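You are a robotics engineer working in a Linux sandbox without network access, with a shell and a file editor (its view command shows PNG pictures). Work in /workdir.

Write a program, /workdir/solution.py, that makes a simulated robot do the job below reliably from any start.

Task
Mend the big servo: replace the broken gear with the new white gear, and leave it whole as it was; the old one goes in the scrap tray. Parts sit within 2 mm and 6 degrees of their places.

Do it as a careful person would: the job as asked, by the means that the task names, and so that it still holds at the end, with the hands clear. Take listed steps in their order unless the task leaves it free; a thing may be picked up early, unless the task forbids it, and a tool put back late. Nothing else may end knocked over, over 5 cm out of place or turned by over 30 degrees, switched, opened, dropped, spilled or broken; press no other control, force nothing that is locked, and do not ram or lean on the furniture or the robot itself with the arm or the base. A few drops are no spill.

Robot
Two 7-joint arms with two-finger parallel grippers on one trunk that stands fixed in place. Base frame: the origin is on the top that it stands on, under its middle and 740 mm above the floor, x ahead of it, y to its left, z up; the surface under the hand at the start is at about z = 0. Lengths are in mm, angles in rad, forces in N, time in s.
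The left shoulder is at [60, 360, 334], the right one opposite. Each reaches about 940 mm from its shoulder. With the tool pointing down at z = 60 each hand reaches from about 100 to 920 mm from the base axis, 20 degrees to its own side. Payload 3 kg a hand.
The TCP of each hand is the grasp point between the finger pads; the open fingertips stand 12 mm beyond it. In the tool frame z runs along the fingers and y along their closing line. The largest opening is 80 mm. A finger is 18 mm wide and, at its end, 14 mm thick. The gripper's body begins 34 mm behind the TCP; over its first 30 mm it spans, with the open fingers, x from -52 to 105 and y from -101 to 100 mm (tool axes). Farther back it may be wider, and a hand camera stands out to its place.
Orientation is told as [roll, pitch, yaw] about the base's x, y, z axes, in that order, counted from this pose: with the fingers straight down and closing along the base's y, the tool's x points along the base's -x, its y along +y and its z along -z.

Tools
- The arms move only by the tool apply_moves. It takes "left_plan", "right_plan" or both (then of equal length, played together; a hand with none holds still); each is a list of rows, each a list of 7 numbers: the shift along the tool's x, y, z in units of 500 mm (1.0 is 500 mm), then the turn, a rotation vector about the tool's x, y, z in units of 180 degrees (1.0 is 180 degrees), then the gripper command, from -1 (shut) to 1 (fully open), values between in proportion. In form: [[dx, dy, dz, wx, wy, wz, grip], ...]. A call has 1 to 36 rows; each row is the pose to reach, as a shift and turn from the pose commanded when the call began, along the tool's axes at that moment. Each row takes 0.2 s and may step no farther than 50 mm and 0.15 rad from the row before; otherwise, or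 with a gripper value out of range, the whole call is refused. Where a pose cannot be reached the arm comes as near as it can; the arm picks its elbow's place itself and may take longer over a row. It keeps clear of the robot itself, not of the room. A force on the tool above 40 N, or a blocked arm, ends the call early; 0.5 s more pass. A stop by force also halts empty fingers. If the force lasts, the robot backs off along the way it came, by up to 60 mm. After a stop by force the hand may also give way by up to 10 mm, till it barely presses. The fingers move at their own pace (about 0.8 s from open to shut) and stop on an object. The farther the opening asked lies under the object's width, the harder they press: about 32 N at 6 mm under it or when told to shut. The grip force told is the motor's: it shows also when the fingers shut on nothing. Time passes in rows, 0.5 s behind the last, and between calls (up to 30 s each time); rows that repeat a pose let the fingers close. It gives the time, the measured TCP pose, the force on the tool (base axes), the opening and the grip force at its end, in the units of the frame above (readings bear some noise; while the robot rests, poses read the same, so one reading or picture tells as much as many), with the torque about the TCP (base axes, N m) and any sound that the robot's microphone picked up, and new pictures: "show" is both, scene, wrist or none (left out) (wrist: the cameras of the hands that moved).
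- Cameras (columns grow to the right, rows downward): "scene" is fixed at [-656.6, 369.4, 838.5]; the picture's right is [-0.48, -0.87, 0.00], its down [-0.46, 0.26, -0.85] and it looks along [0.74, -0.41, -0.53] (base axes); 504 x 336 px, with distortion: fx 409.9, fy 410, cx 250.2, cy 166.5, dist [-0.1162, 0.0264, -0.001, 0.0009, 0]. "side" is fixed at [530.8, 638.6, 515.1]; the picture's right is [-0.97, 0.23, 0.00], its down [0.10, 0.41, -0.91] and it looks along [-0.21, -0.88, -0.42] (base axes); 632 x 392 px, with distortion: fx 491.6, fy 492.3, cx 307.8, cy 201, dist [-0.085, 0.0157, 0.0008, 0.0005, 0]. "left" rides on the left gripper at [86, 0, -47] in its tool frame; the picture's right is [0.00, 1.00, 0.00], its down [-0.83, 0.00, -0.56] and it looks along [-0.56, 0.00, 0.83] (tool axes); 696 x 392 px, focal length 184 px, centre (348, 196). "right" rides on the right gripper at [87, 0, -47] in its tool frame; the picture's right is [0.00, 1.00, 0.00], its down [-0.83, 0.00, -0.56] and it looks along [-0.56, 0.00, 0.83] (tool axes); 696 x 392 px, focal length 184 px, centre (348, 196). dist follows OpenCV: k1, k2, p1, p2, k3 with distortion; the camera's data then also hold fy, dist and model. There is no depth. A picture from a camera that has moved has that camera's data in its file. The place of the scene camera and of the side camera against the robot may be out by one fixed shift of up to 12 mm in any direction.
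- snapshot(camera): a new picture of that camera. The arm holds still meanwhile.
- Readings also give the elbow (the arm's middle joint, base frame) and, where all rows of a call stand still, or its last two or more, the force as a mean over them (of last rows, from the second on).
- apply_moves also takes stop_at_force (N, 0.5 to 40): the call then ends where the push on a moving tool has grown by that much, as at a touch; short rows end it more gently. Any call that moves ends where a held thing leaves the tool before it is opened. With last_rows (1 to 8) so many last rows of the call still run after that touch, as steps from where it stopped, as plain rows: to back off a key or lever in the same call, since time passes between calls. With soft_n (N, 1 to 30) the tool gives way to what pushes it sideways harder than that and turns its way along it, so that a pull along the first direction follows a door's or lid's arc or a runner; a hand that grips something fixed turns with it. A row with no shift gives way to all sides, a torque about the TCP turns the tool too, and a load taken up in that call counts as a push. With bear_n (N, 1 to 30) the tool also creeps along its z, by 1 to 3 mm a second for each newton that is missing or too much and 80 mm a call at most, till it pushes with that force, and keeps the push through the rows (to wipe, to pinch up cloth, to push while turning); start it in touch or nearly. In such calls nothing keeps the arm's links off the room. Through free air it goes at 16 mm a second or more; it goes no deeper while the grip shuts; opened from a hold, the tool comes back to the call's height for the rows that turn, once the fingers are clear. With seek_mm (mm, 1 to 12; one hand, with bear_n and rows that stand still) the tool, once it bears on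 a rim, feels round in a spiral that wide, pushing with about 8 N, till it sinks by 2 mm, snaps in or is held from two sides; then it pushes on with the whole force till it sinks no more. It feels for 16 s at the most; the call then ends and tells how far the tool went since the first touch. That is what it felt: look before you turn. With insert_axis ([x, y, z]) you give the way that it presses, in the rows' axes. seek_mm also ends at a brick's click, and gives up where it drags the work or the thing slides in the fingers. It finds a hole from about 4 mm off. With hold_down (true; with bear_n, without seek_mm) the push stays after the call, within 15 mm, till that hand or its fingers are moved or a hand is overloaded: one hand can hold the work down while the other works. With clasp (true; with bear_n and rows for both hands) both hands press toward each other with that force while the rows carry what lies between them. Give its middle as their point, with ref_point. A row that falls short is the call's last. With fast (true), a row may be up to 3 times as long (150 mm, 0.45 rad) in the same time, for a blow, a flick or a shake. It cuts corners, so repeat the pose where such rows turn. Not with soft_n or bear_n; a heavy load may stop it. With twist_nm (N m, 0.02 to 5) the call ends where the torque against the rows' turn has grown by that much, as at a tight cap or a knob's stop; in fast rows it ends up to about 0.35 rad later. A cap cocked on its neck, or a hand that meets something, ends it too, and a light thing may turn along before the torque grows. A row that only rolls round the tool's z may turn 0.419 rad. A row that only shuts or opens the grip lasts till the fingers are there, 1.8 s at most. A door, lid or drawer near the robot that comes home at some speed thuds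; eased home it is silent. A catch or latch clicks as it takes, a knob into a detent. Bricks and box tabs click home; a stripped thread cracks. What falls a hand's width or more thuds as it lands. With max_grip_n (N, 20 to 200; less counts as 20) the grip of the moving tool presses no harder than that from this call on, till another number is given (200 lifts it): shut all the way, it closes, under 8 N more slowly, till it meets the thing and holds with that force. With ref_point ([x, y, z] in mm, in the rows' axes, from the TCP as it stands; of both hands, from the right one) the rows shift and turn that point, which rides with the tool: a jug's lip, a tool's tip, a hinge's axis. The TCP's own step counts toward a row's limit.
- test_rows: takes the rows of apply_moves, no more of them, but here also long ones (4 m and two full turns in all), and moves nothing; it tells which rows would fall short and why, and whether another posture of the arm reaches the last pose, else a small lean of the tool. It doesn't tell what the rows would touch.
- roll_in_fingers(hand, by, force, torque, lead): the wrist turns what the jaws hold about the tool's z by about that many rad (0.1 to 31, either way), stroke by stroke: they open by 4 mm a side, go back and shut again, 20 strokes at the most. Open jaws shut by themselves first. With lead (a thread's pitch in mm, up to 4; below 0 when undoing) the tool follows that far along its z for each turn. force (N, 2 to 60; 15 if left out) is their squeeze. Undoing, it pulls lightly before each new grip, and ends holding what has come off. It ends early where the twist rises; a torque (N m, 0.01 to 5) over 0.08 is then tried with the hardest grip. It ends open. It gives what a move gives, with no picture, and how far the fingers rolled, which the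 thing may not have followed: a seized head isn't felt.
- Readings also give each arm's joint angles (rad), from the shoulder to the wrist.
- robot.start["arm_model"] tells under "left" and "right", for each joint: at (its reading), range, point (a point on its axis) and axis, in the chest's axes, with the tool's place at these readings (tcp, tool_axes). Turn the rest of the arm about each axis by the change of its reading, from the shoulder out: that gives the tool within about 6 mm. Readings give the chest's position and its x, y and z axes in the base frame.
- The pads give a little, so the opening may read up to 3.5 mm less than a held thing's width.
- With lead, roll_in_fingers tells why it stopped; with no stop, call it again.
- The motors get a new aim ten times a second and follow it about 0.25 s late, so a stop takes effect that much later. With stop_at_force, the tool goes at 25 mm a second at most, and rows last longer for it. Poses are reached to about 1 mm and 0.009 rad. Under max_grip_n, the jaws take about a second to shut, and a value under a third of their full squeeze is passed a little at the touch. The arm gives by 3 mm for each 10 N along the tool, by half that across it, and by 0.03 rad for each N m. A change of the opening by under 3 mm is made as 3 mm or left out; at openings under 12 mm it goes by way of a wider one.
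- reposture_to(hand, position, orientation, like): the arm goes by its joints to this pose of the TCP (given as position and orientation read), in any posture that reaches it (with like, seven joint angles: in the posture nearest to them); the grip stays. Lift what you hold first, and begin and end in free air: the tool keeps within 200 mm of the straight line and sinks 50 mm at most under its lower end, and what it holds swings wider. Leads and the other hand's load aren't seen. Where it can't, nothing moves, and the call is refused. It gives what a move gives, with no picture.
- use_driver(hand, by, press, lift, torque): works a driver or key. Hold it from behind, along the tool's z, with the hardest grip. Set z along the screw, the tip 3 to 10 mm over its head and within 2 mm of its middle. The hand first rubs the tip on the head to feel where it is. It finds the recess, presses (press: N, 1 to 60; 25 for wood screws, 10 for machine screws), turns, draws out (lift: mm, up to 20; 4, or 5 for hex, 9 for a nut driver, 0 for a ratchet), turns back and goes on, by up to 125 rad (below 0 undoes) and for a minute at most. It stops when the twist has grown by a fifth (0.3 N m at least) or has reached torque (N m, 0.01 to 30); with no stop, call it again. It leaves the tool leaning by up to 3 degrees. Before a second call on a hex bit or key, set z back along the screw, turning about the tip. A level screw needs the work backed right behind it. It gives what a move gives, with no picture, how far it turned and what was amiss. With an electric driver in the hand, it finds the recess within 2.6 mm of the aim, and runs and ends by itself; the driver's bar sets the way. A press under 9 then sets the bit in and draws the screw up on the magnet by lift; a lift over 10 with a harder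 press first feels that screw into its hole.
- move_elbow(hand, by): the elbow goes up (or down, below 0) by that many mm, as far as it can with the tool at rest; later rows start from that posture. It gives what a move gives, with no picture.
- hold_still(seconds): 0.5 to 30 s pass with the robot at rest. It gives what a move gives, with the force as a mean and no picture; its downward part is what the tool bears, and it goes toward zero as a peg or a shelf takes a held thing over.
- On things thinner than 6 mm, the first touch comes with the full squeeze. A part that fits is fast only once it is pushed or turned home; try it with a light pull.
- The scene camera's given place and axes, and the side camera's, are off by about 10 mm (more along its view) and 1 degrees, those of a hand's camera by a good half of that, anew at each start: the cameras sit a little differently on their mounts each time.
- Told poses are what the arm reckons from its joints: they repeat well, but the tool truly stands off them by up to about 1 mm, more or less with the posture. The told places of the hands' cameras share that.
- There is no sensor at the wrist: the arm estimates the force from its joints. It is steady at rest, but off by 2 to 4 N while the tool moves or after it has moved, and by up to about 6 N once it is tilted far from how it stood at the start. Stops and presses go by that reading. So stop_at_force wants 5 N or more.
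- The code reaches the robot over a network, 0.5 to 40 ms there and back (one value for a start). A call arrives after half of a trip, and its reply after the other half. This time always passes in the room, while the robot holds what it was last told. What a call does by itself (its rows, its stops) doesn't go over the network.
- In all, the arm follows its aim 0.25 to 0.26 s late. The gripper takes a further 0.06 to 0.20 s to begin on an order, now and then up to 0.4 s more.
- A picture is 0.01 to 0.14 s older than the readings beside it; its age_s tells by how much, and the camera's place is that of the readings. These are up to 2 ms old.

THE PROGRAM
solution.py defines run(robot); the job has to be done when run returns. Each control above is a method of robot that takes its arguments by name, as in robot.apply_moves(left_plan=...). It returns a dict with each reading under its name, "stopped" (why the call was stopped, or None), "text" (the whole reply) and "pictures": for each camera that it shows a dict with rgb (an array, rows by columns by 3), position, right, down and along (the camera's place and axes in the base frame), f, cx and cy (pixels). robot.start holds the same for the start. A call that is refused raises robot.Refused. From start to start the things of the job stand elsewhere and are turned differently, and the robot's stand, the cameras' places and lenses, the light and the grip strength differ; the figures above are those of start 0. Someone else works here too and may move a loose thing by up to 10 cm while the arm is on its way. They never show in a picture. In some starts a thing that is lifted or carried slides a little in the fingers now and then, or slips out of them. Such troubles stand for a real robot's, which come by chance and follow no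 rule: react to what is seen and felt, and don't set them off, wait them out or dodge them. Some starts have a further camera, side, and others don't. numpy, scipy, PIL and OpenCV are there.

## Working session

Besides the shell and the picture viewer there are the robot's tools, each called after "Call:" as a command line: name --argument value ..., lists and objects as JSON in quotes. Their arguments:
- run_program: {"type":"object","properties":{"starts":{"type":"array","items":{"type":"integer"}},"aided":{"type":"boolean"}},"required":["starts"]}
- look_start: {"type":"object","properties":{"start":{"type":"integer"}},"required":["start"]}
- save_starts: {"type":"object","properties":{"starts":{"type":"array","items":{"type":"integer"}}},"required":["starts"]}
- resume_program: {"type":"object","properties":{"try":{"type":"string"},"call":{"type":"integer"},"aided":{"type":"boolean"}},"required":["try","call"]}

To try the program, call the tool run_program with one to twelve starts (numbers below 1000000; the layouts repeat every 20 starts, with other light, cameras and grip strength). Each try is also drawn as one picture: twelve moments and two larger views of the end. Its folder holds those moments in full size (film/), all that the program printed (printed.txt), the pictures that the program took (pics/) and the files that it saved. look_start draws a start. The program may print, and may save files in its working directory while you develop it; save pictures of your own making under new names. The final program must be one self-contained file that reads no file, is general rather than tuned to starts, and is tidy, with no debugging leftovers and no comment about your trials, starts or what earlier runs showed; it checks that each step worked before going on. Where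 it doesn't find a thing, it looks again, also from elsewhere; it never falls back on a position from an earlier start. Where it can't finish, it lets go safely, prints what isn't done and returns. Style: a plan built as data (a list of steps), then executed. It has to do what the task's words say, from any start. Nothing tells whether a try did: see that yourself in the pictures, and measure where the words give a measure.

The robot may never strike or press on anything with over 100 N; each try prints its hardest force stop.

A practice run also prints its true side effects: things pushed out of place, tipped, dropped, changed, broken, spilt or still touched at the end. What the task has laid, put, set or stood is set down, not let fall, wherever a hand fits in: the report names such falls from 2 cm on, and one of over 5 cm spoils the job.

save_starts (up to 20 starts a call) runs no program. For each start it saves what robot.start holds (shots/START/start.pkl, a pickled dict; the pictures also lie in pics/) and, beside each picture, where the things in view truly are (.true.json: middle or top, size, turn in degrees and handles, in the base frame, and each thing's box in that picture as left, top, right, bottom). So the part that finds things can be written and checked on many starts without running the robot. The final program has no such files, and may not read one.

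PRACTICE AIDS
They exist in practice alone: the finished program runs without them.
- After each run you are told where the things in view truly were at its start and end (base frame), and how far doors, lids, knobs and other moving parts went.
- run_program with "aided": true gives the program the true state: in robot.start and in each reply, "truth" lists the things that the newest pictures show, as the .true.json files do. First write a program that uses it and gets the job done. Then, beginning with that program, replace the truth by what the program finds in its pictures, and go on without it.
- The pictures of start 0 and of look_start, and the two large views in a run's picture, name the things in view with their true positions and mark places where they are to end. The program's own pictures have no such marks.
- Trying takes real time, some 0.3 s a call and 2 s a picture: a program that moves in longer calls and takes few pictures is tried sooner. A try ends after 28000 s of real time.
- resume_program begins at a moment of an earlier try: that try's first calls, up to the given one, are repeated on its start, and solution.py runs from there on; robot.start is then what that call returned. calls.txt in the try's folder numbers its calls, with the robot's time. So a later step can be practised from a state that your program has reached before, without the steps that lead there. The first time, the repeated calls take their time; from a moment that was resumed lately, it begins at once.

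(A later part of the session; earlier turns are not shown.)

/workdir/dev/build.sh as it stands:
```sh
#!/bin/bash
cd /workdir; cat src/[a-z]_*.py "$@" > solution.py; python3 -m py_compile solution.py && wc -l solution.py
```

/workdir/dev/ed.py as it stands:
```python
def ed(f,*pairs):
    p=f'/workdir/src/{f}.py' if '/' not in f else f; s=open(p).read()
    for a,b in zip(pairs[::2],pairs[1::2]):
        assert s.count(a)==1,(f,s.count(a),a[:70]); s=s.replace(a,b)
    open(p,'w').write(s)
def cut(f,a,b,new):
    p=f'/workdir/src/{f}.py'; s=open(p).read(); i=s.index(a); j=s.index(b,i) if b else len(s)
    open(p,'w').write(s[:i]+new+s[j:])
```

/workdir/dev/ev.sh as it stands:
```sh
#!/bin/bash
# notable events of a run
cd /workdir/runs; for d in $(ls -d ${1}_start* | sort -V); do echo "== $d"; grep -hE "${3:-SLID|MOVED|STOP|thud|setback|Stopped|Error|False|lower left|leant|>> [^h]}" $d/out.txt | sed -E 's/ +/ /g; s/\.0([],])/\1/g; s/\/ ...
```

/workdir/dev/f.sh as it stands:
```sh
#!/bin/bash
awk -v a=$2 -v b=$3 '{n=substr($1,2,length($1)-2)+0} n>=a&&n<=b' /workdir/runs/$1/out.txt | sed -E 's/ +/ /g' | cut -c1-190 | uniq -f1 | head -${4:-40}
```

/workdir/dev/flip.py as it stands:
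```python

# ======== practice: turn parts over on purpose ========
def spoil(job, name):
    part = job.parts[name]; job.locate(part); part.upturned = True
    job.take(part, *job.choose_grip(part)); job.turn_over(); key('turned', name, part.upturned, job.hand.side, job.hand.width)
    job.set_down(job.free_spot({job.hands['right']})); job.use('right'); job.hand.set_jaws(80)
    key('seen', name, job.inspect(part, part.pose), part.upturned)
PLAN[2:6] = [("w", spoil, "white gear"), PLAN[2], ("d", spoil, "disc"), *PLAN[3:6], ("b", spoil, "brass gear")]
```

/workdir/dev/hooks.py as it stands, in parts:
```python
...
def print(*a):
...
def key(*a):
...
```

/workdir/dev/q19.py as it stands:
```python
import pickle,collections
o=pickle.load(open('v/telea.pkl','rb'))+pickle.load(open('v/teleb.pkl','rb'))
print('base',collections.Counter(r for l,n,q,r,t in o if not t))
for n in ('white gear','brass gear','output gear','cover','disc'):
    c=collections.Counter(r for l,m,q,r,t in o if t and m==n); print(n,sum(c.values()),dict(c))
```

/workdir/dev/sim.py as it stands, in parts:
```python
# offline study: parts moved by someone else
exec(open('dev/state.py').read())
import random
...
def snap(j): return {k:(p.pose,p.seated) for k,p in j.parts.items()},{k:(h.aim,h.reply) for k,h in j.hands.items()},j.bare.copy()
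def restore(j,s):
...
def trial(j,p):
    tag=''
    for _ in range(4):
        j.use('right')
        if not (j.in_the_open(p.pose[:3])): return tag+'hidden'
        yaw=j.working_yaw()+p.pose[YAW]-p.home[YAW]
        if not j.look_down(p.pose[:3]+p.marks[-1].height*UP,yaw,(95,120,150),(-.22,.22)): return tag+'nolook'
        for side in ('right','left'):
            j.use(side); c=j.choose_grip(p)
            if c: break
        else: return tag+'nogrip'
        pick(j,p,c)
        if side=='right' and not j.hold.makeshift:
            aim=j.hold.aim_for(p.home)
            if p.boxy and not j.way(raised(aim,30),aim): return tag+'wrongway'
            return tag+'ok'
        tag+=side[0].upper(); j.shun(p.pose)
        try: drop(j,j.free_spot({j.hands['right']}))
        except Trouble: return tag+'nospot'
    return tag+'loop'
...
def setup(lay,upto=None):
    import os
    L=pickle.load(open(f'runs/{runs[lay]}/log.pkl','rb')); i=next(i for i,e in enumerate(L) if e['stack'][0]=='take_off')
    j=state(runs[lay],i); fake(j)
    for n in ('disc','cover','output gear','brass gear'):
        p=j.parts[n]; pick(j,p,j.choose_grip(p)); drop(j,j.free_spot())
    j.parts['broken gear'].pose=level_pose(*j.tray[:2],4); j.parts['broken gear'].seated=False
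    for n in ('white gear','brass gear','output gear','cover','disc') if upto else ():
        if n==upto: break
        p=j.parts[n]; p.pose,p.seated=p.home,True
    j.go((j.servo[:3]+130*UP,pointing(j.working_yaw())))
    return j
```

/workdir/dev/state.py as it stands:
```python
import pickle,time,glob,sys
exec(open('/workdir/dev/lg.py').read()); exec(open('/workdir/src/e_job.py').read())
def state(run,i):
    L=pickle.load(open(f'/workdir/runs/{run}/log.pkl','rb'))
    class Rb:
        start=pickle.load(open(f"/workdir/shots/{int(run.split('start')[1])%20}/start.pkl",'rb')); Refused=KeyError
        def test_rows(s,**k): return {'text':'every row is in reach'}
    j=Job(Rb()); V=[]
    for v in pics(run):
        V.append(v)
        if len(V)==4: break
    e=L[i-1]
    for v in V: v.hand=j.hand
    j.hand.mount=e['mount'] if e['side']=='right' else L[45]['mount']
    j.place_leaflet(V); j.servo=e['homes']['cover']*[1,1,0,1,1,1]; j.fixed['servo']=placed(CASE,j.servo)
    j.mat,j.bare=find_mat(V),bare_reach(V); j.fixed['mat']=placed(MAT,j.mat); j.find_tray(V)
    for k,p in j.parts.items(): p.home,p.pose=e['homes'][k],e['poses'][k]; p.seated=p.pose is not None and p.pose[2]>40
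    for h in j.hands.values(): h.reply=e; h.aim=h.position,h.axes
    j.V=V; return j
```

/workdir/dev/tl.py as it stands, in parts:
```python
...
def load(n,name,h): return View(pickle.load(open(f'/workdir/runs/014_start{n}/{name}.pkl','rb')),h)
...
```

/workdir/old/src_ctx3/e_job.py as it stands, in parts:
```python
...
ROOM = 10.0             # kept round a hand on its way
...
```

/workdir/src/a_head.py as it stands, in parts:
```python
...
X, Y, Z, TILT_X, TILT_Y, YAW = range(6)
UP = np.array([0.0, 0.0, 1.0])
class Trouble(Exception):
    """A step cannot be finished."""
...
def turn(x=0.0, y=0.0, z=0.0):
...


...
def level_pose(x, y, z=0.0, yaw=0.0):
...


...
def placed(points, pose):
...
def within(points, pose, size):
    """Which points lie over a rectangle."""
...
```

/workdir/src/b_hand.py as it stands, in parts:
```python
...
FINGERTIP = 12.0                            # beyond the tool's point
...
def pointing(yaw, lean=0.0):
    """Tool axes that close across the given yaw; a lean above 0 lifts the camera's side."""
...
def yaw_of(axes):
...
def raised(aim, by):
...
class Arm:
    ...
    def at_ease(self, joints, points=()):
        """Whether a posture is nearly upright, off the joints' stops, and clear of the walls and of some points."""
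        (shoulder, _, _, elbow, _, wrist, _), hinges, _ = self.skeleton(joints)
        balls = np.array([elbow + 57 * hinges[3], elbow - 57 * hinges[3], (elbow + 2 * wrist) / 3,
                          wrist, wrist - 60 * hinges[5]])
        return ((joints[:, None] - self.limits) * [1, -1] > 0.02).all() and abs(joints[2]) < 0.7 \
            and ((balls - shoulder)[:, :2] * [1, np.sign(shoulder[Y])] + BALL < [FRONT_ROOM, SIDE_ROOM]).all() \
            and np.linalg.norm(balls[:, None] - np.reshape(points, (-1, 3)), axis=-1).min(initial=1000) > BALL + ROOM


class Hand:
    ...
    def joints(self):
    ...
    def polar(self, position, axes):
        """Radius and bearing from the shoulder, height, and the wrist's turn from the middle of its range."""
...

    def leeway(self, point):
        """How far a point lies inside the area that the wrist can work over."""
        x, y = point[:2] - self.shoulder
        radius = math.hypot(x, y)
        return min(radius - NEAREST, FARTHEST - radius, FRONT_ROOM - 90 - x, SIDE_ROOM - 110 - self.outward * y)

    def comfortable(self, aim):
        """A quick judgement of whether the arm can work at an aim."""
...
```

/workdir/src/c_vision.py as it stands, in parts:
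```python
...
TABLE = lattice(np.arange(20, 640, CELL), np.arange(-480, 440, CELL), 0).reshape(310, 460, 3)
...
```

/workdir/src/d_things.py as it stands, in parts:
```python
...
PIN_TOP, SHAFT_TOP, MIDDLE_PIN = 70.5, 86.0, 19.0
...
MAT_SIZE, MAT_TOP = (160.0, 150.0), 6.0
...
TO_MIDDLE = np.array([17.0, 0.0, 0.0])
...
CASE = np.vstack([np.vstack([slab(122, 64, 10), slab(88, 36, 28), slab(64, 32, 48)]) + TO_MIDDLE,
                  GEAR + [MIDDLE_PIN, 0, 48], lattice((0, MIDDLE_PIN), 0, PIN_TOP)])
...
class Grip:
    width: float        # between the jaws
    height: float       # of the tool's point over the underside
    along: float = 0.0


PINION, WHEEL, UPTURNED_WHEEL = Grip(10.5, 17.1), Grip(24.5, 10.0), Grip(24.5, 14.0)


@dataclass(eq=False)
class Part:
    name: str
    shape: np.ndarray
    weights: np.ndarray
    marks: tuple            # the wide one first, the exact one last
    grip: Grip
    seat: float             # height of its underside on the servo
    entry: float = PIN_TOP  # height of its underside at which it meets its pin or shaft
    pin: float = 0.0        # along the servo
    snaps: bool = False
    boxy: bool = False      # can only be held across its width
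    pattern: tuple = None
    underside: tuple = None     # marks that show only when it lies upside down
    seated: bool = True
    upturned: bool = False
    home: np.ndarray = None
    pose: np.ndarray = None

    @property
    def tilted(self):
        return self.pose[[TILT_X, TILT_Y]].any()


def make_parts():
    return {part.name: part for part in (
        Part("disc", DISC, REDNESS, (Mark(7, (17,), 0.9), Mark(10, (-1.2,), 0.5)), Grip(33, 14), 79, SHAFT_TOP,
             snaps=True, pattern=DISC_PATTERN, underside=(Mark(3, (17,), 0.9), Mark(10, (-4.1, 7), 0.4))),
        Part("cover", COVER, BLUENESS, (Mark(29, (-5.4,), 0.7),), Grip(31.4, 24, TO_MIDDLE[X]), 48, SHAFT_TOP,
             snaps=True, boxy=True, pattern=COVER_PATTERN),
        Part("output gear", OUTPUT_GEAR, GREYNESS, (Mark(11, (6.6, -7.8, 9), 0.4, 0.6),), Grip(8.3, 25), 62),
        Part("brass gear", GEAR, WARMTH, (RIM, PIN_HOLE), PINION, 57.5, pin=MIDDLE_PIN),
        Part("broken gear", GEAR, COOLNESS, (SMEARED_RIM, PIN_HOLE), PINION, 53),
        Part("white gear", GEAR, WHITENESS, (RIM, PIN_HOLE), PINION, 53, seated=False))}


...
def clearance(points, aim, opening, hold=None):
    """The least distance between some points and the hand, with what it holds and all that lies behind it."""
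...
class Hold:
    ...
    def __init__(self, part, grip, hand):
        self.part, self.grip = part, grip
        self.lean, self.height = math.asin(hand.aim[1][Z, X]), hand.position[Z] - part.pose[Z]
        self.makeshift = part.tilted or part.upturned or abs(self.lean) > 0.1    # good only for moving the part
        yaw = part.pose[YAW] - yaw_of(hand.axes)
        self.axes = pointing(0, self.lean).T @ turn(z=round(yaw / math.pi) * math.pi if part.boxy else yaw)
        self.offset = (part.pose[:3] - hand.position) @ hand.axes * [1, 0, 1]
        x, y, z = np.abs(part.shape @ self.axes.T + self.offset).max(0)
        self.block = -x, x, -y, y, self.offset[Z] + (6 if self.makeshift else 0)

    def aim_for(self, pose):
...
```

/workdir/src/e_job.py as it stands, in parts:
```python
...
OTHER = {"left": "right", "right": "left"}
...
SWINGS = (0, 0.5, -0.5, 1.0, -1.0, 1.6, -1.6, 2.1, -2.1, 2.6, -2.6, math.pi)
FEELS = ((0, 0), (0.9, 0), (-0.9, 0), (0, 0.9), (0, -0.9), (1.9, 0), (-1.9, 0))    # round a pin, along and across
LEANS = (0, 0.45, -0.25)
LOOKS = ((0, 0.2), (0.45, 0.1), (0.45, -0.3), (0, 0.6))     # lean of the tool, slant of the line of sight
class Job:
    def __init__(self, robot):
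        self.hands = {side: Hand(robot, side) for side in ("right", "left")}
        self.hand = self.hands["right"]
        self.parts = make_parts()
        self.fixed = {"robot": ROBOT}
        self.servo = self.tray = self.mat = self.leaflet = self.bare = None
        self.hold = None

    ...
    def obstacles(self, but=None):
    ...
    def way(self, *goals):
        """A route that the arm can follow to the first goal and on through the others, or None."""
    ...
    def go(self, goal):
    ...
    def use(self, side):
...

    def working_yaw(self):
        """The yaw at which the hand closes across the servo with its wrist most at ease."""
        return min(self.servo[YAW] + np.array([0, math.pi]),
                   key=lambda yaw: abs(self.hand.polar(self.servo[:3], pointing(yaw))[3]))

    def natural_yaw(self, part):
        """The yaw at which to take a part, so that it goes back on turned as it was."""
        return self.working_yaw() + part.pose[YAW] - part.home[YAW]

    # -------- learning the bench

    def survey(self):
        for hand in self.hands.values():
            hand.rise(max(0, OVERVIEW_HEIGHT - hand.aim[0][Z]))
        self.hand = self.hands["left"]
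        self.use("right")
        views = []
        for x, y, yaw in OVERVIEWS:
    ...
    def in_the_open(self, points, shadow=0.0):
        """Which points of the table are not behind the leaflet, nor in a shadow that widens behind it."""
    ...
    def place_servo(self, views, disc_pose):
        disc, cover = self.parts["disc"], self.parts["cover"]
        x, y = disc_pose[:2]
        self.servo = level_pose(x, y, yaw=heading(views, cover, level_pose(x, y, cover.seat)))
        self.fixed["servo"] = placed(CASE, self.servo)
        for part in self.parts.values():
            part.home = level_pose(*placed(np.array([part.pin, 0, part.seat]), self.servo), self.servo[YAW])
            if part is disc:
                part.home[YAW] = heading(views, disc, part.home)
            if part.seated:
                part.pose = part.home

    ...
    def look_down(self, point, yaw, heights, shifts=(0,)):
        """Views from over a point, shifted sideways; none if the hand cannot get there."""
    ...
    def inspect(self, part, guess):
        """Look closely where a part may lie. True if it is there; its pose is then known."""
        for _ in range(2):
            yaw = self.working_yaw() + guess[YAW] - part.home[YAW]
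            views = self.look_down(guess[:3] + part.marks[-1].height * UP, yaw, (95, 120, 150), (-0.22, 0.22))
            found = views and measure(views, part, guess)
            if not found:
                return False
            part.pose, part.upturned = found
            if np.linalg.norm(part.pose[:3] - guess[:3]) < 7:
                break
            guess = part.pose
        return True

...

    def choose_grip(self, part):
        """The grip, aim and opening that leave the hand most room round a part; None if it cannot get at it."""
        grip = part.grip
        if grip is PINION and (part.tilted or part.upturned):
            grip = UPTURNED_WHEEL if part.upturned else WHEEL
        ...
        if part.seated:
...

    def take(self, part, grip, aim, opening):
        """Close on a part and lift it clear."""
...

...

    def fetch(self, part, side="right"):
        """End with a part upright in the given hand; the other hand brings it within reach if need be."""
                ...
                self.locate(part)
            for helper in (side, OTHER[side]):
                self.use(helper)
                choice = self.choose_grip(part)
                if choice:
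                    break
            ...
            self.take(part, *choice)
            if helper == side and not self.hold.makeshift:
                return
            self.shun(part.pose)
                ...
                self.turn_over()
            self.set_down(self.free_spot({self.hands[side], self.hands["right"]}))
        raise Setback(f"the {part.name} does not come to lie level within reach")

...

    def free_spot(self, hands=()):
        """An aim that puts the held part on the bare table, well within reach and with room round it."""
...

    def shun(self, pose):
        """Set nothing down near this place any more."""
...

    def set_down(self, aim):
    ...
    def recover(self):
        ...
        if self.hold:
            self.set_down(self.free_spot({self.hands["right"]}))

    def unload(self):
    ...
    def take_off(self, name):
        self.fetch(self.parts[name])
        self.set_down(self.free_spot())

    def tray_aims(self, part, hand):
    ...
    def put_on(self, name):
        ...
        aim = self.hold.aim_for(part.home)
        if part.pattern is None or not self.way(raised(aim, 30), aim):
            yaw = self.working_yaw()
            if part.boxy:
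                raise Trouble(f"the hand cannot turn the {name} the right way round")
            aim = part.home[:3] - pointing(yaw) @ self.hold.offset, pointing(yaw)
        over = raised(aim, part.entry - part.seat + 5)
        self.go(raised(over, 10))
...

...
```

```bash
cd /workdir; python3 - <<'EOF'
exec(open('dev/ed.py').read())
ed('b_hand','''        """Whether a posture is nearly upright, off the joints' stops, and clear of the walls and of some points."""''',
'''        """Whether a posture is nearly upright, off the joints' stops, not about to flip the wrist over, and clear of
        the walls and of some points."""''',
'''        return ((joints[:, None] - self.limits) * [1, -1] > 0.02).all() and abs(joints[2]) < 0.7 \\
''','''        return abs(joints[2]) < 0.7 and ((joints[:, None] - self.limits) * [1, -1] > 0.02).all() \\
            and (abs(joints[4]) < 1.4 or joints[5] > 0.4) \\
''',
'''    def leeway(self, point):''','''    def across(self, pose):
        """The yaw at which the hand closes across a thing with its wrist most at ease."""
        return min(pose[YAW] + np.array([0, math.pi]), key=lambda yaw: abs(self.polar(pose[:3], pointing(yaw))[3]))

    def leeway(self, point):''')
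cut('e_job','    def working_yaw(self):','    # -------- learning','''    def natural_yaw(self, part, pose):
        """The yaw at which the right hand takes a part that lies so, to put it back turned as it was."""
        return self.working_yaw + pose[YAW] - part.home[YAW]

''')
s=open('src/e_job.py').read()
s=s.replace('yaw = self.working_yaw() + guess[YAW] - part.home[YAW]\n            views = self.look_down(guess[:3] + part.marks[-1].height * UP, yaw, (95, 120, 150), (-0.22, 0.22))',
 'top = guess[:3] + part.marks[-1].height * UP\n            views = self.look_down(top, self.natural_yaw(part, guess), (95, 120, 150), (-0.22, 0.22))')
s=s.replace('self.working_yaw()','self.working_yaw')
open('src/e_job.py','w').write(s)
ed('e_job','''self.leaflet = self.bare = None''','''self.leaflet = self.bare = self.working_yaw = None''',
'''        self.fixed["servo"] = placed(CASE, self.servo)
''','''        self.fixed["servo"], self.working_yaw = placed(CASE, self.servo), self.hand.across(self.servo)
''')
cut('e_job','    def choose_grip(self','    def take(self','''    def ways_to_hold(self, part, leans):
        """Grips on a loose part, each with the tool's yaw and lean and with how unwelcome it is."""
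        if part.tilted:
            level = math.atan2(part.pose[TILT_Y], part.pose[TILT_X]) + math.pi / 2
            return [(WHEEL, level + half + skew, 0, 3 * abs(skew))
                    for half in (0, math.pi) for skew in np.arange(-2, 3) / 4]
        grips = [UPTURNED_WHEEL if part.upturned and part.grip is PINION else part.grip, *part.other_grips]
        return [(grip, self.natural_yaw(part, part.pose) + grip.skew + skew, lean,
                 0.5 * abs(skew) + 30 * abs(lean) + 4 * (grip in part.other_grips))
                for grip in grips for lean in leans
                for skew in np.radians(np.arange(-180, 180, 180 if part.boxy else 15 if lean else 7.5))]

    def choose_grip(self, part, leans):
        """The grip, aim and opening that leave the hand most room round a part; None if it cannot get at it."""
        if part.seated:
            point = placed(np.array([part.grip.along, 0, part.grip.height]), part.pose)
            return part.grip, (point, pointing(self.hand.across(self.servo))), part.grip.width + 12
        points, options = self.obstacles(but=part), []
        points = points[np.linalg.norm(points[:, :2] - part.pose[:2], axis=1) < 300]
        for grip, yaw, lean, cost in self.ways_to_hold(part, leans):
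            tip = placed(np.array([grip.along, 0, 2]), part.pose)
            tip[Z] = max(part.pose[Z] + grip.height - FINGERTIP, 2)
            axes = pointing(yaw, lean)
            aim = tip + 2.5 * abs(lean) * UP - axes @ [-15 * lean, 0, FINGERTIP], axes
            higher = points[points[:, Z] > tip[Z] - 0.5]
            room, gap = max((min(clearance(higher, aim, grip.width + 2 * gap), gap), gap) for gap in (6, 4))
            if room > 0:
                options.append((cost - room, grip, aim, grip.width + 2 * gap))
        options.sort(key=lambda option: option[0])
        return next(((grip, aim, opening) for _, grip, aim, opening in options if self.way(raised(aim, 35), aim)), None)

''')
ed('e_job','''            for helper in (side, OTHER[side]):
                self.use(helper)
                choice = self.choose_grip(part)
''','''            for leans, helper in itertools.product(((0,), LEANS), (side, OTHER[side])):
                self.use(helper)
                choice = self.choose_grip(part, leans)
''','LEANS = (0, 0.45, -0.25)','LEANS = (0.45, -0.25, 0.7)',
'''            if helper == side and not self.hold.makeshift:
''','''            if helper == side and not self.hold.makeshift and self.can_seat():
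''',
'''            self.set_down(self.free_spot({self.hands[side], self.hands["right"]}))
''','''            self.set_down(self.free_spot(self.hands[side]))
''','''            self.set_down(self.free_spot({self.hands["right"]}))
''','''            self.set_down(self.free_spot())
''',
'''    def fetch(self''','''    def can_seat(self):
        """Whether the wrist can turn what it holds the right way round for the servo."""
        part = self.hold.part
        return not part.boxy or self.hand.comfortable(self.hold.aim_for(part.home))

    def fetch(self''',
'''        if part.pattern is None or not self.way(raised(aim, 30), aim):
            yaw = self.working_yaw
            if part.boxy:
                raise Trouble(f"the hand cannot turn the {name} the right way round")
            aim = part.home[:3] - pointing(yaw) @ self.hold.offset, pointing(yaw)
''','''        if not part.boxy and (part.pattern is None or not self.way(raised(aim, 30), aim)):
            axes = pointing(self.working_yaw)
            aim = part.home[:3] - axes @ self.hold.offset, axes
''')
cut('e_job','    def free_spot(self','    def shun(','''    def free_spot(self, *hands):
        """An aim that puts the held part on the bare table, well within reach and with room round it."""
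        hand, hold, right = self.hand, self.hold, self.hands["right"]
        points = np.vstack([self.obstacles(), *(placed(part.shape, part.home) for part in self.parts.values())])
        tall = points[points[:, Z] > 40]
        size = np.ptp(hold.part.shape[:, X]) / 2
        spots = TABLE[::10, ::10][self.bare[::10, ::10] > size + 20]
        options = []
        for spot in spots[self.in_the_open(spots, 1.2) & ~within(spots, self.mat, MAT_SIZE)]:
            apart, from_tall = (np.linalg.norm(near[:, :2] - spot[:2], axis=1).min() - size for near in (points, tall))
            leeway = min(each.leeway(spot) for each in (hand, right, *hands))
            from_left_arm = np.linalg.norm(spot[:2] - self.hands["left"].shoulder)
            ease = min(80, from_tall - 30, leeway - 35, spot[X] - 100, from_left_arm - 190)
            cost = 0.07 * np.linalg.norm(spot[:2] - hand.position[:2]) - ease - min(apart, 45)
            if apart > 25 and from_tall > 30 and leeway > 30:
                options += [(cost + 8 * abs(swing), spot, swing) for swing in SWINGS]
        for _, spot, swing in sorted(options, key=lambda option: option[0]):
            pose = level_pose(*spot, hold.part.home[YAW] + swing)
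            pose[:3] = placed(np.array([-hold.part.grip.along, 0, 0]), pose)
            position, axes = hold.aim_for(pose)
            aim = np.r_[position[:2], max(hold.height, FINGERTIP + 0.7)], axes
            again = spot + hold.part.grip.height * UP, pointing(self.natural_yaw(hold.part, pose))
            if right.comfortable(again) and min(clearance(tall, each, 80) for each in (aim, again)) > ROOM \\
                    and self.way(raised(aim, 35), aim):
                return aim
        raise Trouble(f"there is no free spot for the {hold.part.name}")

''')
ed('d_things','''    along: float = 0.0

''','''    along: float = 0.0
    skew: float = 0.0   # from across the part

''','''Grip(24.5, 14.0)
''','''Grip(24.5, 14.0)
COVER_GRIPS = Grip(31.4, 24, 17), Grip(31.4, 24, -3), Grip(31.4, 24, 37), Grip(63.4, 28, 17, math.pi / 2)
''','''    boxy: bool = False      # can only be held across its width
''','''    other_grips: tuple = () # for where the usual one has no room
    boxy: bool = False      # can only be held square to its sides
''','''Grip(31.4, 24, TO_MIDDLE[X]), 48, SHAFT_TOP,
             snaps=True, boxy=True,''','''COVER_GRIPS[0], 48, SHAFT_TOP,
             snaps=True, other_grips=COVER_GRIPS[1:], boxy=True,''',
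'''        self.makeshift = part.tilted or part.upturned or abs(self.lean) > 0.1    # good only for moving the part
        yaw = part.pose[YAW] - yaw_of(hand.axes)
        self.axes = pointing(0, self.lean).T @ turn(z=round(yaw / math.pi) * math.pi if part.boxy else yaw)
        self.offset = (part.pose[:3] - hand.position) @ hand.axes * [1, 0, 1]
''','''        self.makeshift = grip is not part.grip or part.upturned or abs(self.lean) > 0.1    # only to move the part
        yaw, quarter = part.pose[YAW] - yaw_of(hand.axes), math.pi / 2
        self.axes = pointing(0, self.lean).T @ turn(z=round(yaw / quarter) * quarter if part.boxy else yaw)
        self.offset = (part.pose[:3] - hand.position) @ hand.axes
        self.offset[Y] = -grip.along * self.axes[Y, X]
''')
ed('dev/sim.py','''        yaw=j.working_yaw()+p.pose[YAW]-p.home[YAW]''','''        yaw=j.natural_yaw(p,p.pose)''',
'''        for side in ('right','left'):
            j.use(side); c=j.choose_grip(p)''','''        for leans,side in itertools.product(((0,),LEANS),('right','left')):
            j.use(side); c=j.choose_grip(p,leans)''',
'''        if side=='right' and not j.hold.makeshift:''','''        if side=='right' and not j.hold.makeshift and j.can_seat():''',
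'''tag+=side[0].upper();''','''tag+=side[0].upper()+('%+.1f'%j.hold.lean if len(leans)>1 else '')+(str(p.other_grips.index(c[0])+1) if c[0] in p.other_grips else '');''',
"j.free_spot({j.hands['right']})","j.free_spot()","j.choose_grip(p));","j.choose_grip(p,(0,)));","j.working_yaw()))","j.working_yaw))")
ed('dev/state.py',"j.fixed['servo']=placed(CASE,j.servo)","j.fixed['servo']=placed(CASE,j.servo); j.working_yaw=j.hand.across(j.servo)")
ed('dev/flip.py',"job.choose_grip(part)","job.choose_grip(part, (0,))","job.free_spot({job.hands['right']})","job.free_spot()")
EOF
cat > dev/q18.py <<'EOF'
# offline study: parts moved by someone else
exec(open('dev/sim.py').read())
N=int(sys.argv[2]); out=[]
for lay in eval(sys.argv[1]):
    j=setup(lay); rnd=random.Random(lay)
    print(lay,{k[:3]:tuple(p.pose[:2].round().astype(int).tolist()) for k,p in j.parts.items()},flush=True)
    for n in ('white gear','brass gear','output gear','cover','disc'):
        p=j.parts[n]; j.go((j.servo[:3]+130*UP,pointing(j.working_yaw))); s=snap(j); k=0; base=trial(j,p); restore(j,s)
        out.append((lay,n,p.pose,base,0))
        for _ in range(200):
            if k>=(N if n!='white gear' else 0): break
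            a,d=rnd.uniform(0,6.283),rnd.uniform(30,100); pose=p.pose*[1,1,0,0,0,1]+level_pose(d*math.cos(a),d*math.sin(a),0,rnd.uniform(-.5,.5))
            P=placed(p.shape,pose); O=j.obstacles(but=p)
            onmat=within(P,j.mat,MAT_SIZE)
            if onmat.any() and not onmat.all(): continue
            if onmat.all(): pose[Z]=6
            if np.linalg.norm(P[::3,None,:2]-O[None,:,:2],axis=-1).min()<5 or within(pose[:3],j.tray,(100,80)) or pose[Y]>400 or pose[X]<-40: continue
            p.pose=pose; k+=1; r=trial(j,p); restore(j,s); out.append((lay,n,pose,r,1))
        p.pose,p.seated=p.home,True
    print('   ',[(n[:3],tuple(q[:2].round().astype(int).tolist()),r) for l,n,q,r,_ in out if l==lay and not r.endswith('ok')],flush=True)
    pickle.dump(out,open(f'v/tele{sys.argv[3]}.pkl','wb'))
EOF
cat > dev/tele.sh <<'EOF'
export OMP_NUM_THREADS=1 OPENBLAS_NUM_THREADS=1; cd /workdir
python3 dev/q18.py "range(0,20,2)" 12 a > v/ta.txt 2>&1 &
python3 dev/q18.py "range(1,20,2)" 12 b > v/tb.txt 2>&1; wait; cat v/ta.txt v/tb.txt | grep -v "^    \[\]"; python3 dev/q19.py
EOF
bash dev/tele.sh
```

```text
0 {'dis': (380, -140), 'cov': (420, -297), 'out': (400, -200), 'bra': (300, 260), 'bro': (108, -111), 'whi': (288, 139)}
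2 {'dis': (340, -100), 'cov': (388, -235), 'out': (420, -300), 'bra': (280, -100), 'bro': (295, 30), 'whi': (237, 190)}
    [('out', (491, -273), 'nogrip')]
4 {'dis': (420, -220), 'cov': (480, -317), 'out': (140, 120), 'bra': (420, -280), 'bro': (312, -121), 'whi': (287, 238)}
6 {'dis': (360, -160), 'cov': (148, 105), 'out': (400, -260), 'bra': (180, -60), 'bro': (273, -92), 'whi': (287, 239)}
8 {'dis': (360, -80), 'cov': (380, -237), 'out': (380, 0), 'bra': (360, 100), 'bro': (269, -112), 'whi': (289, 240)}
10 {'dis': (340, 100), 'cov': (400, 223), 'out': (200, -60), 'bra': (360, 160), 'bro': (309, -42), 'whi': (238, 239)}
12 {'dis': (440, -240), 'cov': (360, -197), 'out': (480, -300), 'bra': (140, 140), 'bro': (337, -43), 'whi': (288, 239)}
14 {'dis': (440, -280), 'cov': (148, 105), 'out': (340, -40), 'bra': (380, -240), 'bro': (256, -113), 'whi': (288, 239)}
    [('bra', (442, -191), 'nogrip'), ('bra', (456, -189), 'nogrip'), ('bra', (401, -182), 'nogrip'), ('dis', (441, -202), 'nogrip')]
16 {'dis': (420, -300), 'cov': (148, 105), 'out': (180, -40), 'bra': (360, -260), 'bro': (274, -107), 'whi': (287, 240)}
    [('bra', (289, -240), 'Lnospot'), ('bra', (368, -209), 'nogrip'), ('cov', (173, 66), 'Lnospot')]
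18 {'dis': (260, -80), 'cov': (400, -337), 'out': (320, 120), 'bra': (300, 40), 'bro': (109, -119), 'whi': (237, 238)}
    [('cov', (352, -377), 'L2nospot')]
1 {'dis': (420, -300), 'cov': (148, 105), 'out': (360, 100), 'bra': (360, -60), 'bro': (256, -77), 'whi': (287, 237)}
3 {'dis': (360, -80), 'cov': (440, -277), 'out': (380, -160), 'bra': (380, 0), 'bro': (229, -176), 'whi': (288, 239)}
5 {'dis': (320, -120), 'cov': (120, 123), 'out': (380, 60), 'bra': (420, 200), 'bro': (173, -208), 'whi': (288, 189)}
7 {'dis': (140, 140), 'cov': (400, -337), 'out': (360, -180), 'bra': (180, -40), 'bro': (289, -87), 'whi': (287, 240)}
9 {'dis': (280, -100), 'cov': (380, -377), 'out': (360, 260), 'bra': (280, 320), 'bro': (149, -211), 'whi': (238, 190)}
11 {'dis': (140, 140), 'cov': (440, 223), 'out': (360, 100), 'bra': (200, -60), 'bro': (318, -134), 'whi': (288, 239)}
13 {'dis': (420, -220), 'cov': (480, -317), 'out': (300, -80), 'bra': (360, -160), 'bro': (189, -119), 'whi': (288, 238)}
    [('bra', (406, -111), 'nogrip'), ('bra', (411, -102), 'nogrip')]
15 {'dis': (300, -80), 'cov': (148, 105), 'out': (360, 100), 'bra': (200, -60), 'bro': (241, -186), 'whi': (288, 239)}
17 {'dis': (380, 240), 'cov': (263, -120), 'out': (300, 40), 'bra': (340, 80), 'bro': (192, -243), 'whi': (237, 189)}
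    [('cov', (212, -131), 'L3nospot')]
19 {'dis': (140, 140), 'cov': (366, -269), 'out': (340, -40), 'bra': (200, -60), 'bro': (292, -140), 'whi': (287, 239)}
base Counter({'ok': 100})
white gear 0 {}
brass gear 240 {'ok': 189, 'Lok': 22, 'LLok': 3, 'R-0.3ok': 4, 'R-0.2ok': 8, 'nogrip': 6, 'R+0.7ok': 4, 'Lnospot': 1, 'nolook': 2, 'R+0.5ok': 1}
output gear 240 {'ok': 210, 'Lok': 17, 'nogrip': 1, 'L-0.2ok': 1, 'R-0.2ok': 4, 'R-0.3ok': 3, 'R+0.5ok': 1, 'R-0.2Lnolook': 1, 'R+0.7ok': 1, 'R-0.2Lok': 1}
cover 240 {'ok': 144, 'R1ok': 9, 'R3ok': 25, 'R-0.21ok': 1, 'R+0.72ok': 1, 'Lok': 22, 'R2ok': 24, 'L2ok': 2, 'Lnospot': 1, 'R+0.4ok': 1, 'L2nospot': 1, 'R+0.5ok': 2, 'L-0.3ok': 1, 'nolook': 1, 'L+0.52ok': 1, 'L+0.5ok': 1, 'R-0.3ok': 1, 'L3nospot': 1, 'R+0.73ok': 1}
disc 240 {'ok': 207, 'R+0.7ok': 5, 'Lok': 12, 'R-0.2nolook': 1, 'R-0.2ok': 6, 'nogrip': 1, 'R-0.3ok': 5, 'R+0.4ok': 1, 'L-0.3ok': 1, 'nolook': 1}
```

```bash
cd /workdir; python3 - <<'EOF'
exec(open('dev/ed.py').read())
ed('e_job','axes @ [-15 * lean, 0, FINGERTIP]','axes @ [max(-15 * lean, -7), 0, FINGERTIP]')
EOF
cat > dev/force.py <<'EOF'

# ======== practice: force the rarely used grips ========
import random
_ways = Job.ways_to_hold; _choose = Job.choose_grip
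TODO = {}; RND = []
def choose(self, part, leans):
    if not RND: RND.append(random.Random(int(self.rec.start['pictures']['right']['rgb'].sum())))
    if part.seated or part.tilted: return _choose(self, part, leans)
    if part.name not in TODO:
        TODO[part.name] = [RND[0].choice([0.7, 0.7, 0.45, -0.25, 'left'])] + ([RND[0].choice([0, 1, 2, 2])] if part.boxy else [])
        RND[0].shuffle(TODO[part.name])
    if TODO[part.name]:
        w = TODO[part.name][0]
        if w == 'left' and self.hand.side == 'right': return None
        TODO[part.name].pop(0)
        if type(w) is int: Job.ways_to_hold = lambda s, p, l: [o for o in _ways(s, p, l) if o[0] is p.other_grips[w]]
        c = _choose(self, part, (w,) if type(w) is float else (0,)); Job.ways_to_hold = _ways
        key('forced', part.name, w, bool(c))
        if c: return c
    return _choose(self, part, leans)
Job.choose_grip = choose
EOF
dev/build.sh dev/hooks.py dev/force.py
```

```text
1422 solution.py
```

Call:
run_program --starts '[121,122,123,125,126,127]' --aided true

```text
start 121: the program ran to its end; ended at 808 s after 810 calls; force stops 0; side effects: none; picture: runs/032_start121/film.png
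truly, at the start (base frame, mm): white gear middle [263.0, 184.0, 11.0], turned -80.0 degrees; gear cover middle [253.0, 50.0, 63.0], turned -90.0 degrees; servo disc middle [253.0, 33.0, 84.0], turned -90.0 degrees; scrap tray top [256.0, -77.0, 4.0], turned 177.0 degrees; servo leaflet middle [539.0, 26.0, 133.0], turned -98.0 degrees; scrap tray middle [256.0, -77.0, 10.0], turned 177.0 degrees; number six rib middle [487.0, 483.0, 18.0], turned -180.0 degrees; number three rib middle [454.0, 476.0, 18.0], turned 180.0 degrees; number eight rib middle [421.0, 487.0, 18.0], turned -180.0 degrees
truly, at the end (base frame, mm): white gear middle [253.0, 33.0, 58.0], turned -80.0 degrees; gear cover middle [253.0, 50.0, 63.0], turned -90.0 degrees; servo disc middle [253.0, 33.0, 84.0], turned -89.0 degrees; broken gear middle [256.0, -76.0, 9.0], turned -94.0 degrees; scrap tray top [257.0, -77.0, 4.0], turned 177.0 degrees
calls 653 cpu 12 setbacks 1 | [653] The servo is mended.

start 122: the program ran to its end; ended at 785 s after 786 calls; force stops 0; side effects: none; picture: runs/032_start122/film.png
truly, at the start (base frame, mm): white gear middle [196.0, 133.0, 16.0], turned -105.0 degrees; gear cover middle [203.0, 0.0, 63.0], turned -90.0 degrees; servo disc middle [203.0, -17.0, 84.0], turned -90.0 degrees; scrap tray top [296.0, 29.0, 4.0], turned -60.0 degrees; servo leaflet middle [520.0, -20.0, 133.0], turned -75.0 degrees; number six rib middle [437.0, 433.0, 18.0], turned -180.0 degrees; number three rib middle [404.0, 426.0, 18.0], turned 180.0 degrees; number eight rib middle [371.0, 437.0, 18.0], turned -180.0 degrees; scrap tray middle [296.0, 29.0, 10.0], turned -60.0 degrees; number one rib middle [338.0, 421.0, 18.0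], turned 180.0 degrees; number five rib middle [305.0, 430.0, 18.0], turned -180.0 degrees
truly, at the end (base frame, mm): white gear middle [203.0, -17.0, 58.0], turned -105.0 degrees; gear cover middle [203.0, 0.0, 63.0], turned -90.0 degrees; servo disc middle [203.0, -17.0, 84.0], turned -90.0 degrees; broken gear middle [303.0, 33.0, 9.0], turned 30.0 degrees; scrap tray top [296.0, 29.0, 4.0], turned -61.0 degrees
calls 624 cpu 12 setbacks 0 | [624] The servo is mended.

start 123: the program ran to its end; ended at 805 s after 786 calls; force stops 0; side effects: none; picture: runs/032_start123/film.png
truly, at the start (base frame, mm): white gear middle [258.0, 193.0, 11.0], turned -97.0 degrees; gear cover middle [253.0, 50.0, 63.0], turned -90.0 degrees; servo disc middle [253.0, 33.0, 84.0], turned -90.0 degrees; scrap tray top [229.0, -176.0, 4.0], turned -102.0 degrees; servo leaflet middle [535.0, 104.0, 133.0], turned -81.0 degrees; number six rib middle [487.0, 483.0, 18.0], turned -180.0 degrees; number three rib middle [454.0, 476.0, 18.0], turned 180.0 degrees
truly, at the end (base frame, mm): white gear middle [253.0, 33.0, 58.0], turned -96.0 degrees; gear cover middle [253.0, 50.0, 63.0], turned -90.0 degrees; servo disc middle [253.0, 33.0, 84.0], turned -90.0 degrees; broken gear middle [229.0, -176.0, 9.0], turned -12.0 degrees; scrap tray top [229.0, -176.0, 4.0], turned -102.0 degrees
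calls 638 cpu 11 setbacks 0 | [638] The servo is mended.

start 125: the program ran to its end; ended at 875 s after 851 calls; force stops 0; side effects: none; picture: runs/032_start125/film.png
truly, at the start (base frame, mm): white gear middle [228.0, 162.0, 11.0], turned -97.0 degrees; gear cover middle [253.0, 0.0, 63.0], turned -90.0 degrees; servo disc middle [253.0, -17.0, 84.0], turned -90.0 degrees; scrap tray top [173.0, -208.0, 4.0], turned -80.0 degrees; servo leaflet middle [531.0, -56.0, 133.0], turned -104.0 degrees; number six rib middle [487.0, 433.0, 18.0], turned -180.0 degrees; number three rib middle [454.0, 426.0, 18.0], turned -180.0 degrees; number eight rib middle [421.0, 437.0, 18.0], turned -180.0 degrees; number one rib middle [388.0, 422.0, 18.0], turned -180.0 degrees; scrap tray middle [173.0, -208.0, 10.0], turned -80.0 degrees; number nine rib middle [322.0, 440.0, 18.0], turned -180.0 degrees
truly, at the end (base frame, mm): white gear middle [253.0, -17.0, 58.0], turned -131.0 degrees; gear cover middle [253.0, 0.0, 63.0], turned -90.0 degrees; servo disc middle [253.0, -17.0, 84.0], turned -90.0 degrees; broken gear middle [181.0, -208.0, 9.0], turned 9.0 degrees; scrap tray top [173.0, -208.0, 4.0], turned -80.0 degrees; number six rib middle [487.0, 433.0, 18.0], turned -180.0 degrees
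calls 682 cpu 13 setbacks 2 | [682] The servo is mended.

start 126: the program ran to its end; ended at 881 s after 849 calls; force stops 0; side effects: none; picture: runs/032_start126/film.png
truly, at the start (base frame, mm): white gear middle [257.0, 199.0, 11.0], turned -99.0 degrees; gear cover middle [253.0, 50.0, 63.0], turned -90.0 degrees; servo disc middle [253.0, 33.0, 84.0], turned -90.0 degrees; scrap tray top [273.0, -92.0, 4.0], turned -106.0 degrees; servo leaflet middle [518.0, -78.0, 133.0], turned -71.0 degrees; number three rib middle [454.0, 476.0, 18.0], turned -180.0 degrees; number six rib middle [487.0, 483.0, 18.0], turned -180.0 degrees; number eight rib middle [421.0, 487.0, 18.0], turned -180.0 degrees; number one rib middle [388.0, 472.0, 18.0], turned -180.0 degrees; number five rib middle [355.0, 481.0, 18.0], turned -180.0 degrees; scrap tray middle [273.0, -92.0, 10.0], turned -106.0 degrees
truly, at the end (base frame, mm): white gear middle [253.0, 33.0, 58.0], turned -100.0 degrees; gear cover middle [253.0, 50.0, 63.0], turned -90.0 degrees; servo disc middle [253.0, 33.0, 84.0], turned -90.0 degrees; broken gear middle [273.0, -93.0, 9.0], turned -42.0 degrees; scrap tray top [273.0, -92.0, 4.0], turned -106.0 degrees
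calls 682 cpu 15 setbacks 0 | [682] The servo is mended.

start 127: the program ran to its end; ended at 810 s after 787 calls; force stops 1, the hardest at 40 N; side effects: none; picture: runs/032_start127/film.png
truly, at the start (base frame, mm): white gear middle [232.0, 224.0, 15.0], turned -97.0 degrees; gear cover middle [253.0, 50.0, 63.0], turned -90.0 degrees; servo disc middle [253.0, 33.0, 84.0], turned -90.0 degrees; scrap tray top [289.0, -88.0, 4.0], turned 107.0 degrees; servo leaflet middle [527.0, -9.0, 133.0], turned -87.0 degrees; number six rib middle [487.0, 483.0, 18.0], turned -180.0 degrees; number three rib middle [454.0, 476.0, 18.0], turned 180.0 degrees; number eight rib middle [421.0, 487.0, 18.0], turned -180.0 degrees; number one rib middle [388.0, 471.0, 18.0], turned 180.0 degrees; number five rib middle [355.0, 480.0, 18.0], turned -180.0 degrees; number nine rib middle [322.0, 489.0, 18.0], turned -180.0 degrees; number two rib middle [289.0, 474.0, 18.0], turned -180.0 degrees
truly, at the end (base frame, mm): white gear middle [253.0, 33.0, 58.0], turned -97.0 degrees; gear cover middle [253.0, 50.0, 63.0], turned -90.0 degrees; servo disc middle [253.0, 33.0, 84.0], turned -90.0 degrees; broken gear middle [281.0, -91.0, 9.0], turned -179.0 degrees; scrap tray top [289.0, -88.0, 4.0], turned 107.0 degrees
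calls 627 cpu 13 setbacks 0 | [627] The servo is mended.
```

```bash
cd /workdir; dev/ev.sh 032 16 'SLID|MOVED|STOP|thud|setback|Stopped|Error|inspect.*False|sits.*False|lower left [3-9]|leant|>> [^h]|forced'
```

```text
== 032_start121
[189] forced white gear 0.45 True
[263] forced brass gear 0.7 True
[338] forced output gear -0.25 True
[415] forced cover -0.25 True
[434] SLID gear cover [ 3.4 -1.1 13.3 0. ] -> [ 3.8 -0.3 15.5 0. ] tilt 0 tcp [118.7, 160.8, 52] w 31.7 put_on/fetch/set_down
[440] lower left 4.0 [118.9 160.8 30.5] [ 1.1 -1.3 1.7]
[448] forced cover 2 True
[546] forced disc 0.7 True
[590] SLID servo disc [-0.5 -0.3 8.7 0.3] -> [-0.8 -0.1 32.9 0.3] tilt 1 tcp [380.1, -261.2, 38.9] w 33.8 put_on/fetch/take
[591] STOP stopped in row 1 (right hand): the held thing left the tool [380.1, -261.2, 38.9] put_on
[591] SLID servo disc [-0.8 -0.1 32.9 0.3] -> [-2.2 -3.4 33.9 0. ] tilt 0 tcp [380.1, -261.2, 38.9] w 0.0 put_on
[591] setback: the disc slipped from the fingers
== 032_start122
[210] forced white gear 0.7 False
[249] MOVED brass gear [280, -100, 5] -> [337, -50, 5] tilt 0 tcp [228.5, -50.9, 58] put_on/fetch/locate/inspect/look_down
[250] inspect brass gear False guess (280.2 -100.0 -0.1 | 0 0 118.8) true (337 -50 0 | 0 -79)
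[260] forced brass gear 0.7 True
[334] forced output gear 0.7 True
[418] forced cover left True
[451] forced cover 1 True
[543] forced disc 0.45 True
== 032_start123
[196] forced white gear 0.7 True
[277] forced brass gear left True
[360] forced output gear -0.25 True
[429] forced cover 0.7 True
[461] forced cover 2 True
[553] forced disc 0.7 True
== 032_start125
[193] forced white gear 0.45 True
[243] STOP stopped in row 7 (right hand): the held thing left the tool [284.3, 184.6, 49.5] put_on
[243] SLID white gear [-0.8 -0.9 11.1 0.3] -> [-19.6 25.9 34.4 6.3] tilt 19 tcp [284.3, 184.6, 49.5] w 0.0 put_on
[243] setback: the white gear slipped from the fingers
[250] inspect white gear False guess (284.5 184.5 0.0 | 0 0 124.7) true (252 186 5 | 19 -98)
[328] forced brass gear 0.45 True
[402] forced output gear 0.7 True
[417] MOVED output gear [380, 61, 12] -> [380, 58, 12] tilt 1 tcp [380.2, 63.4, 30.4] put_on/fetch/take/set_jaws
[417] MOVED ball bearing [380, 61, 8] -> [380, 58, 8] tilt 1 tcp [380.2, 63.4, 30.4] put_on/fetch/take/set_jaws
[417] setback: the fingers missed the output gear
[447] SLID output gear [ 1. 0.5 15.6 0.3] -> [-0.8 -0.1 15.3 0.3] tilt 1 tcp [253.9, -17.8, 101.3] w 8.5 put_on/feel_on/settle
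[466] forced cover 1 True
[505] forced cover left False
[522] SLID gear cover [ 2.6 0.7 11.1 0. ] -> [ 4. -0.4 13.9 0. ] tilt 0 tcp [343.5, -6.6, 74.4] w 31.3 put_on/fetch/set_down
[536] lower left 3.6 [ 380.5 -339.6 29.2] [-1.2 -2.1 5.1]
[598] forced disc -0.25 True
== 032_start126
[188] forced white gear 0.7 True
[313] forced brass gear left True
[388] forced output gear 0.45 True
[466] forced cover 0.7 True
[497] forced cover 0 True
[592] forced disc left True
== 032_start127
[214] SLID white gear [0.7 0.5 7.3 8. ] -> [0.1 0.6 6. 6.3] tilt 19 tcp [480.6, -321, 15] w 24.5 put_on/fetch/set_down/lower
[224] forced white gear 0.45 True
[307] forced brass gear 0.7 True
[380] forced output gear 0.7 True
[398] STOP e tool passed its limit at 40 N (the readings are from after the stop) [360.2, -182.1, 30.7] put_on/fetch/take
[453] forced cover 2 True
[484] forced cover 0.7 False
[546] forced disc 0.7 True
```

```bash
cd /workdir; cat > dev/calls.py <<'EOF'
import pickle,sys,numpy as np
L=pickle.load(open(f'/workdir/runs/{sys.argv[1]}/log.pkl','rb'))
for i in range(int(sys.argv[2]),int(sys.argv[3])+1):
    e=L[i-1]; s=e['side']; print(i,s[0],e[s+'_position'],np.round(e[s+'_orientation'],2),'aim',e['aim'][0].round(1),'F',e[s+'_contact_force'],'w',e[s+'_gripper_width'],'/'.join(e['stack'][-4:]))
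EOF
python3 dev/calls.py 032_start127 393 400;  python3 dev/calls.py 032_start125 414 418; python3 dev/calls.py 032_start122 348 352
```

```text
393 r [360.3, -182.0, 34.8] [ 0.    0.69 -1.78] aim [ 360.3 -182.8   36.4] F [1.9, 0.7, -0.8] w 19.9 lower/rise/move/play
394 r [360.3, -181.9, 32.8] [ 0.    0.69 -1.78] aim [ 360.3 -182.8   34.3] F [0.9, 0.6, -0.9] w 19.9 lower/rise/move/play
395 r [360.2, -182.0, 30.4] [ 0.    0.69 -1.78] aim [ 360.3 -182.8   32.2] F [0.8, -0.8, -0.2] w 19.9 lower/rise/move/play
396 r [360.0, -181.9, 29.5] [ 0.    0.69 -1.78] aim [ 360.3 -182.8   30.1] F [0.6, 0.0, -0.5] w 19.9 lower/rise/move/play
397 r [360.1, -181.9, 29.8] [ 0.    0.69 -1.78] aim [ 360.3 -182.8   29.4] F [0.8, 0.1, -0.1] w 7.8 fetch/take/set_jaws/play
398 r [360.2, -182.1, 30.7] [ 0.    0.69 -1.78] aim [ 360.3 -182.8   29.4] F [1.2, -0.9, 1.2] w 6.3 take/rise/move/play
399 r [379.1, -242.2, 53.2] [ 0.    0.69 -1.78] aim [ 360.2 -182.1   30.7] F [1.3, 0.9, -2.3] w 6.3 set_down/go/travel/play
400 r [379.1, -241.5, 37.4] [ 0.    0.69 -1.78] aim [ 379.6 -241.9   54.2] F [0.3, 0.4, -1.6] w 6.3 fetch/set_down/move/play
414 r [380.1, 62.9, 32.5] [0.   0.71 1.57] aim [380.8  62.6  34.9] F [0.2, -0.5, 0.0] w 20.2 lower/rise/move/play
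415 r [380.2, 63.1, 30.4] [0.   0.71 1.57] aim [380.8  62.6  32.8] F [0.8, -0.4, 1.3] w 20.2 lower/rise/move/play
416 r [380.0, 63.2, 29.5] [0.   0.71 1.57] aim [380.8  62.6  30.7] F [0.9, -1.5, 0.1] w 20.2 lower/rise/move/play
417 r [380.2, 63.4, 30.4] [0.   0.7  1.57] aim [380.8  62.6  29.4] F [2.2, -0.6, 2.6] w 5.5 fetch/take/set_jaws/play
418 r [380.3, 63.6, 29.1] [0.   0.7  1.57] aim [380.8  62.6  29.4] F [0.8, -1.9, 1.2] w 19.4 recover/set_jaws/play
348 r [421.8, -300.8, 39.2] [ 0.    0.7  -0.76] aim [ 421.8 -300.7   41.2] F [1.4, 0.5, 0.3] w 20.9 lower/rise/move/play
349 r [421.8, -300.9, 36.9] [ 0.    0.7  -0.76] aim [ 421.8 -300.7   39.1] F [0.8, 0.9, 0.3] w 20.9 lower/rise/move/play
350 r [421.8, -300.9, 34.8] [ 0.    0.7  -0.76] aim [ 421.8 -300.7   37. ] F [1.1, 1.4, -0.3] w 20.9 lower/rise/move/play
351 r [421.6, -300.8, 32.5] [ 0.    0.7  -0.76] aim [ 421.8 -300.7   34.9] F [1.3, 1.2, -1.0] w 20.9 lower/rise/move/play
352 r [421.8, -301.0, 30.3] [ 0.    0.7  -0.76] aim [ 421.8 -300.7   32.8] F [2.0, 1.1, -0.5] w 20.9 lower/rise/move/play
```

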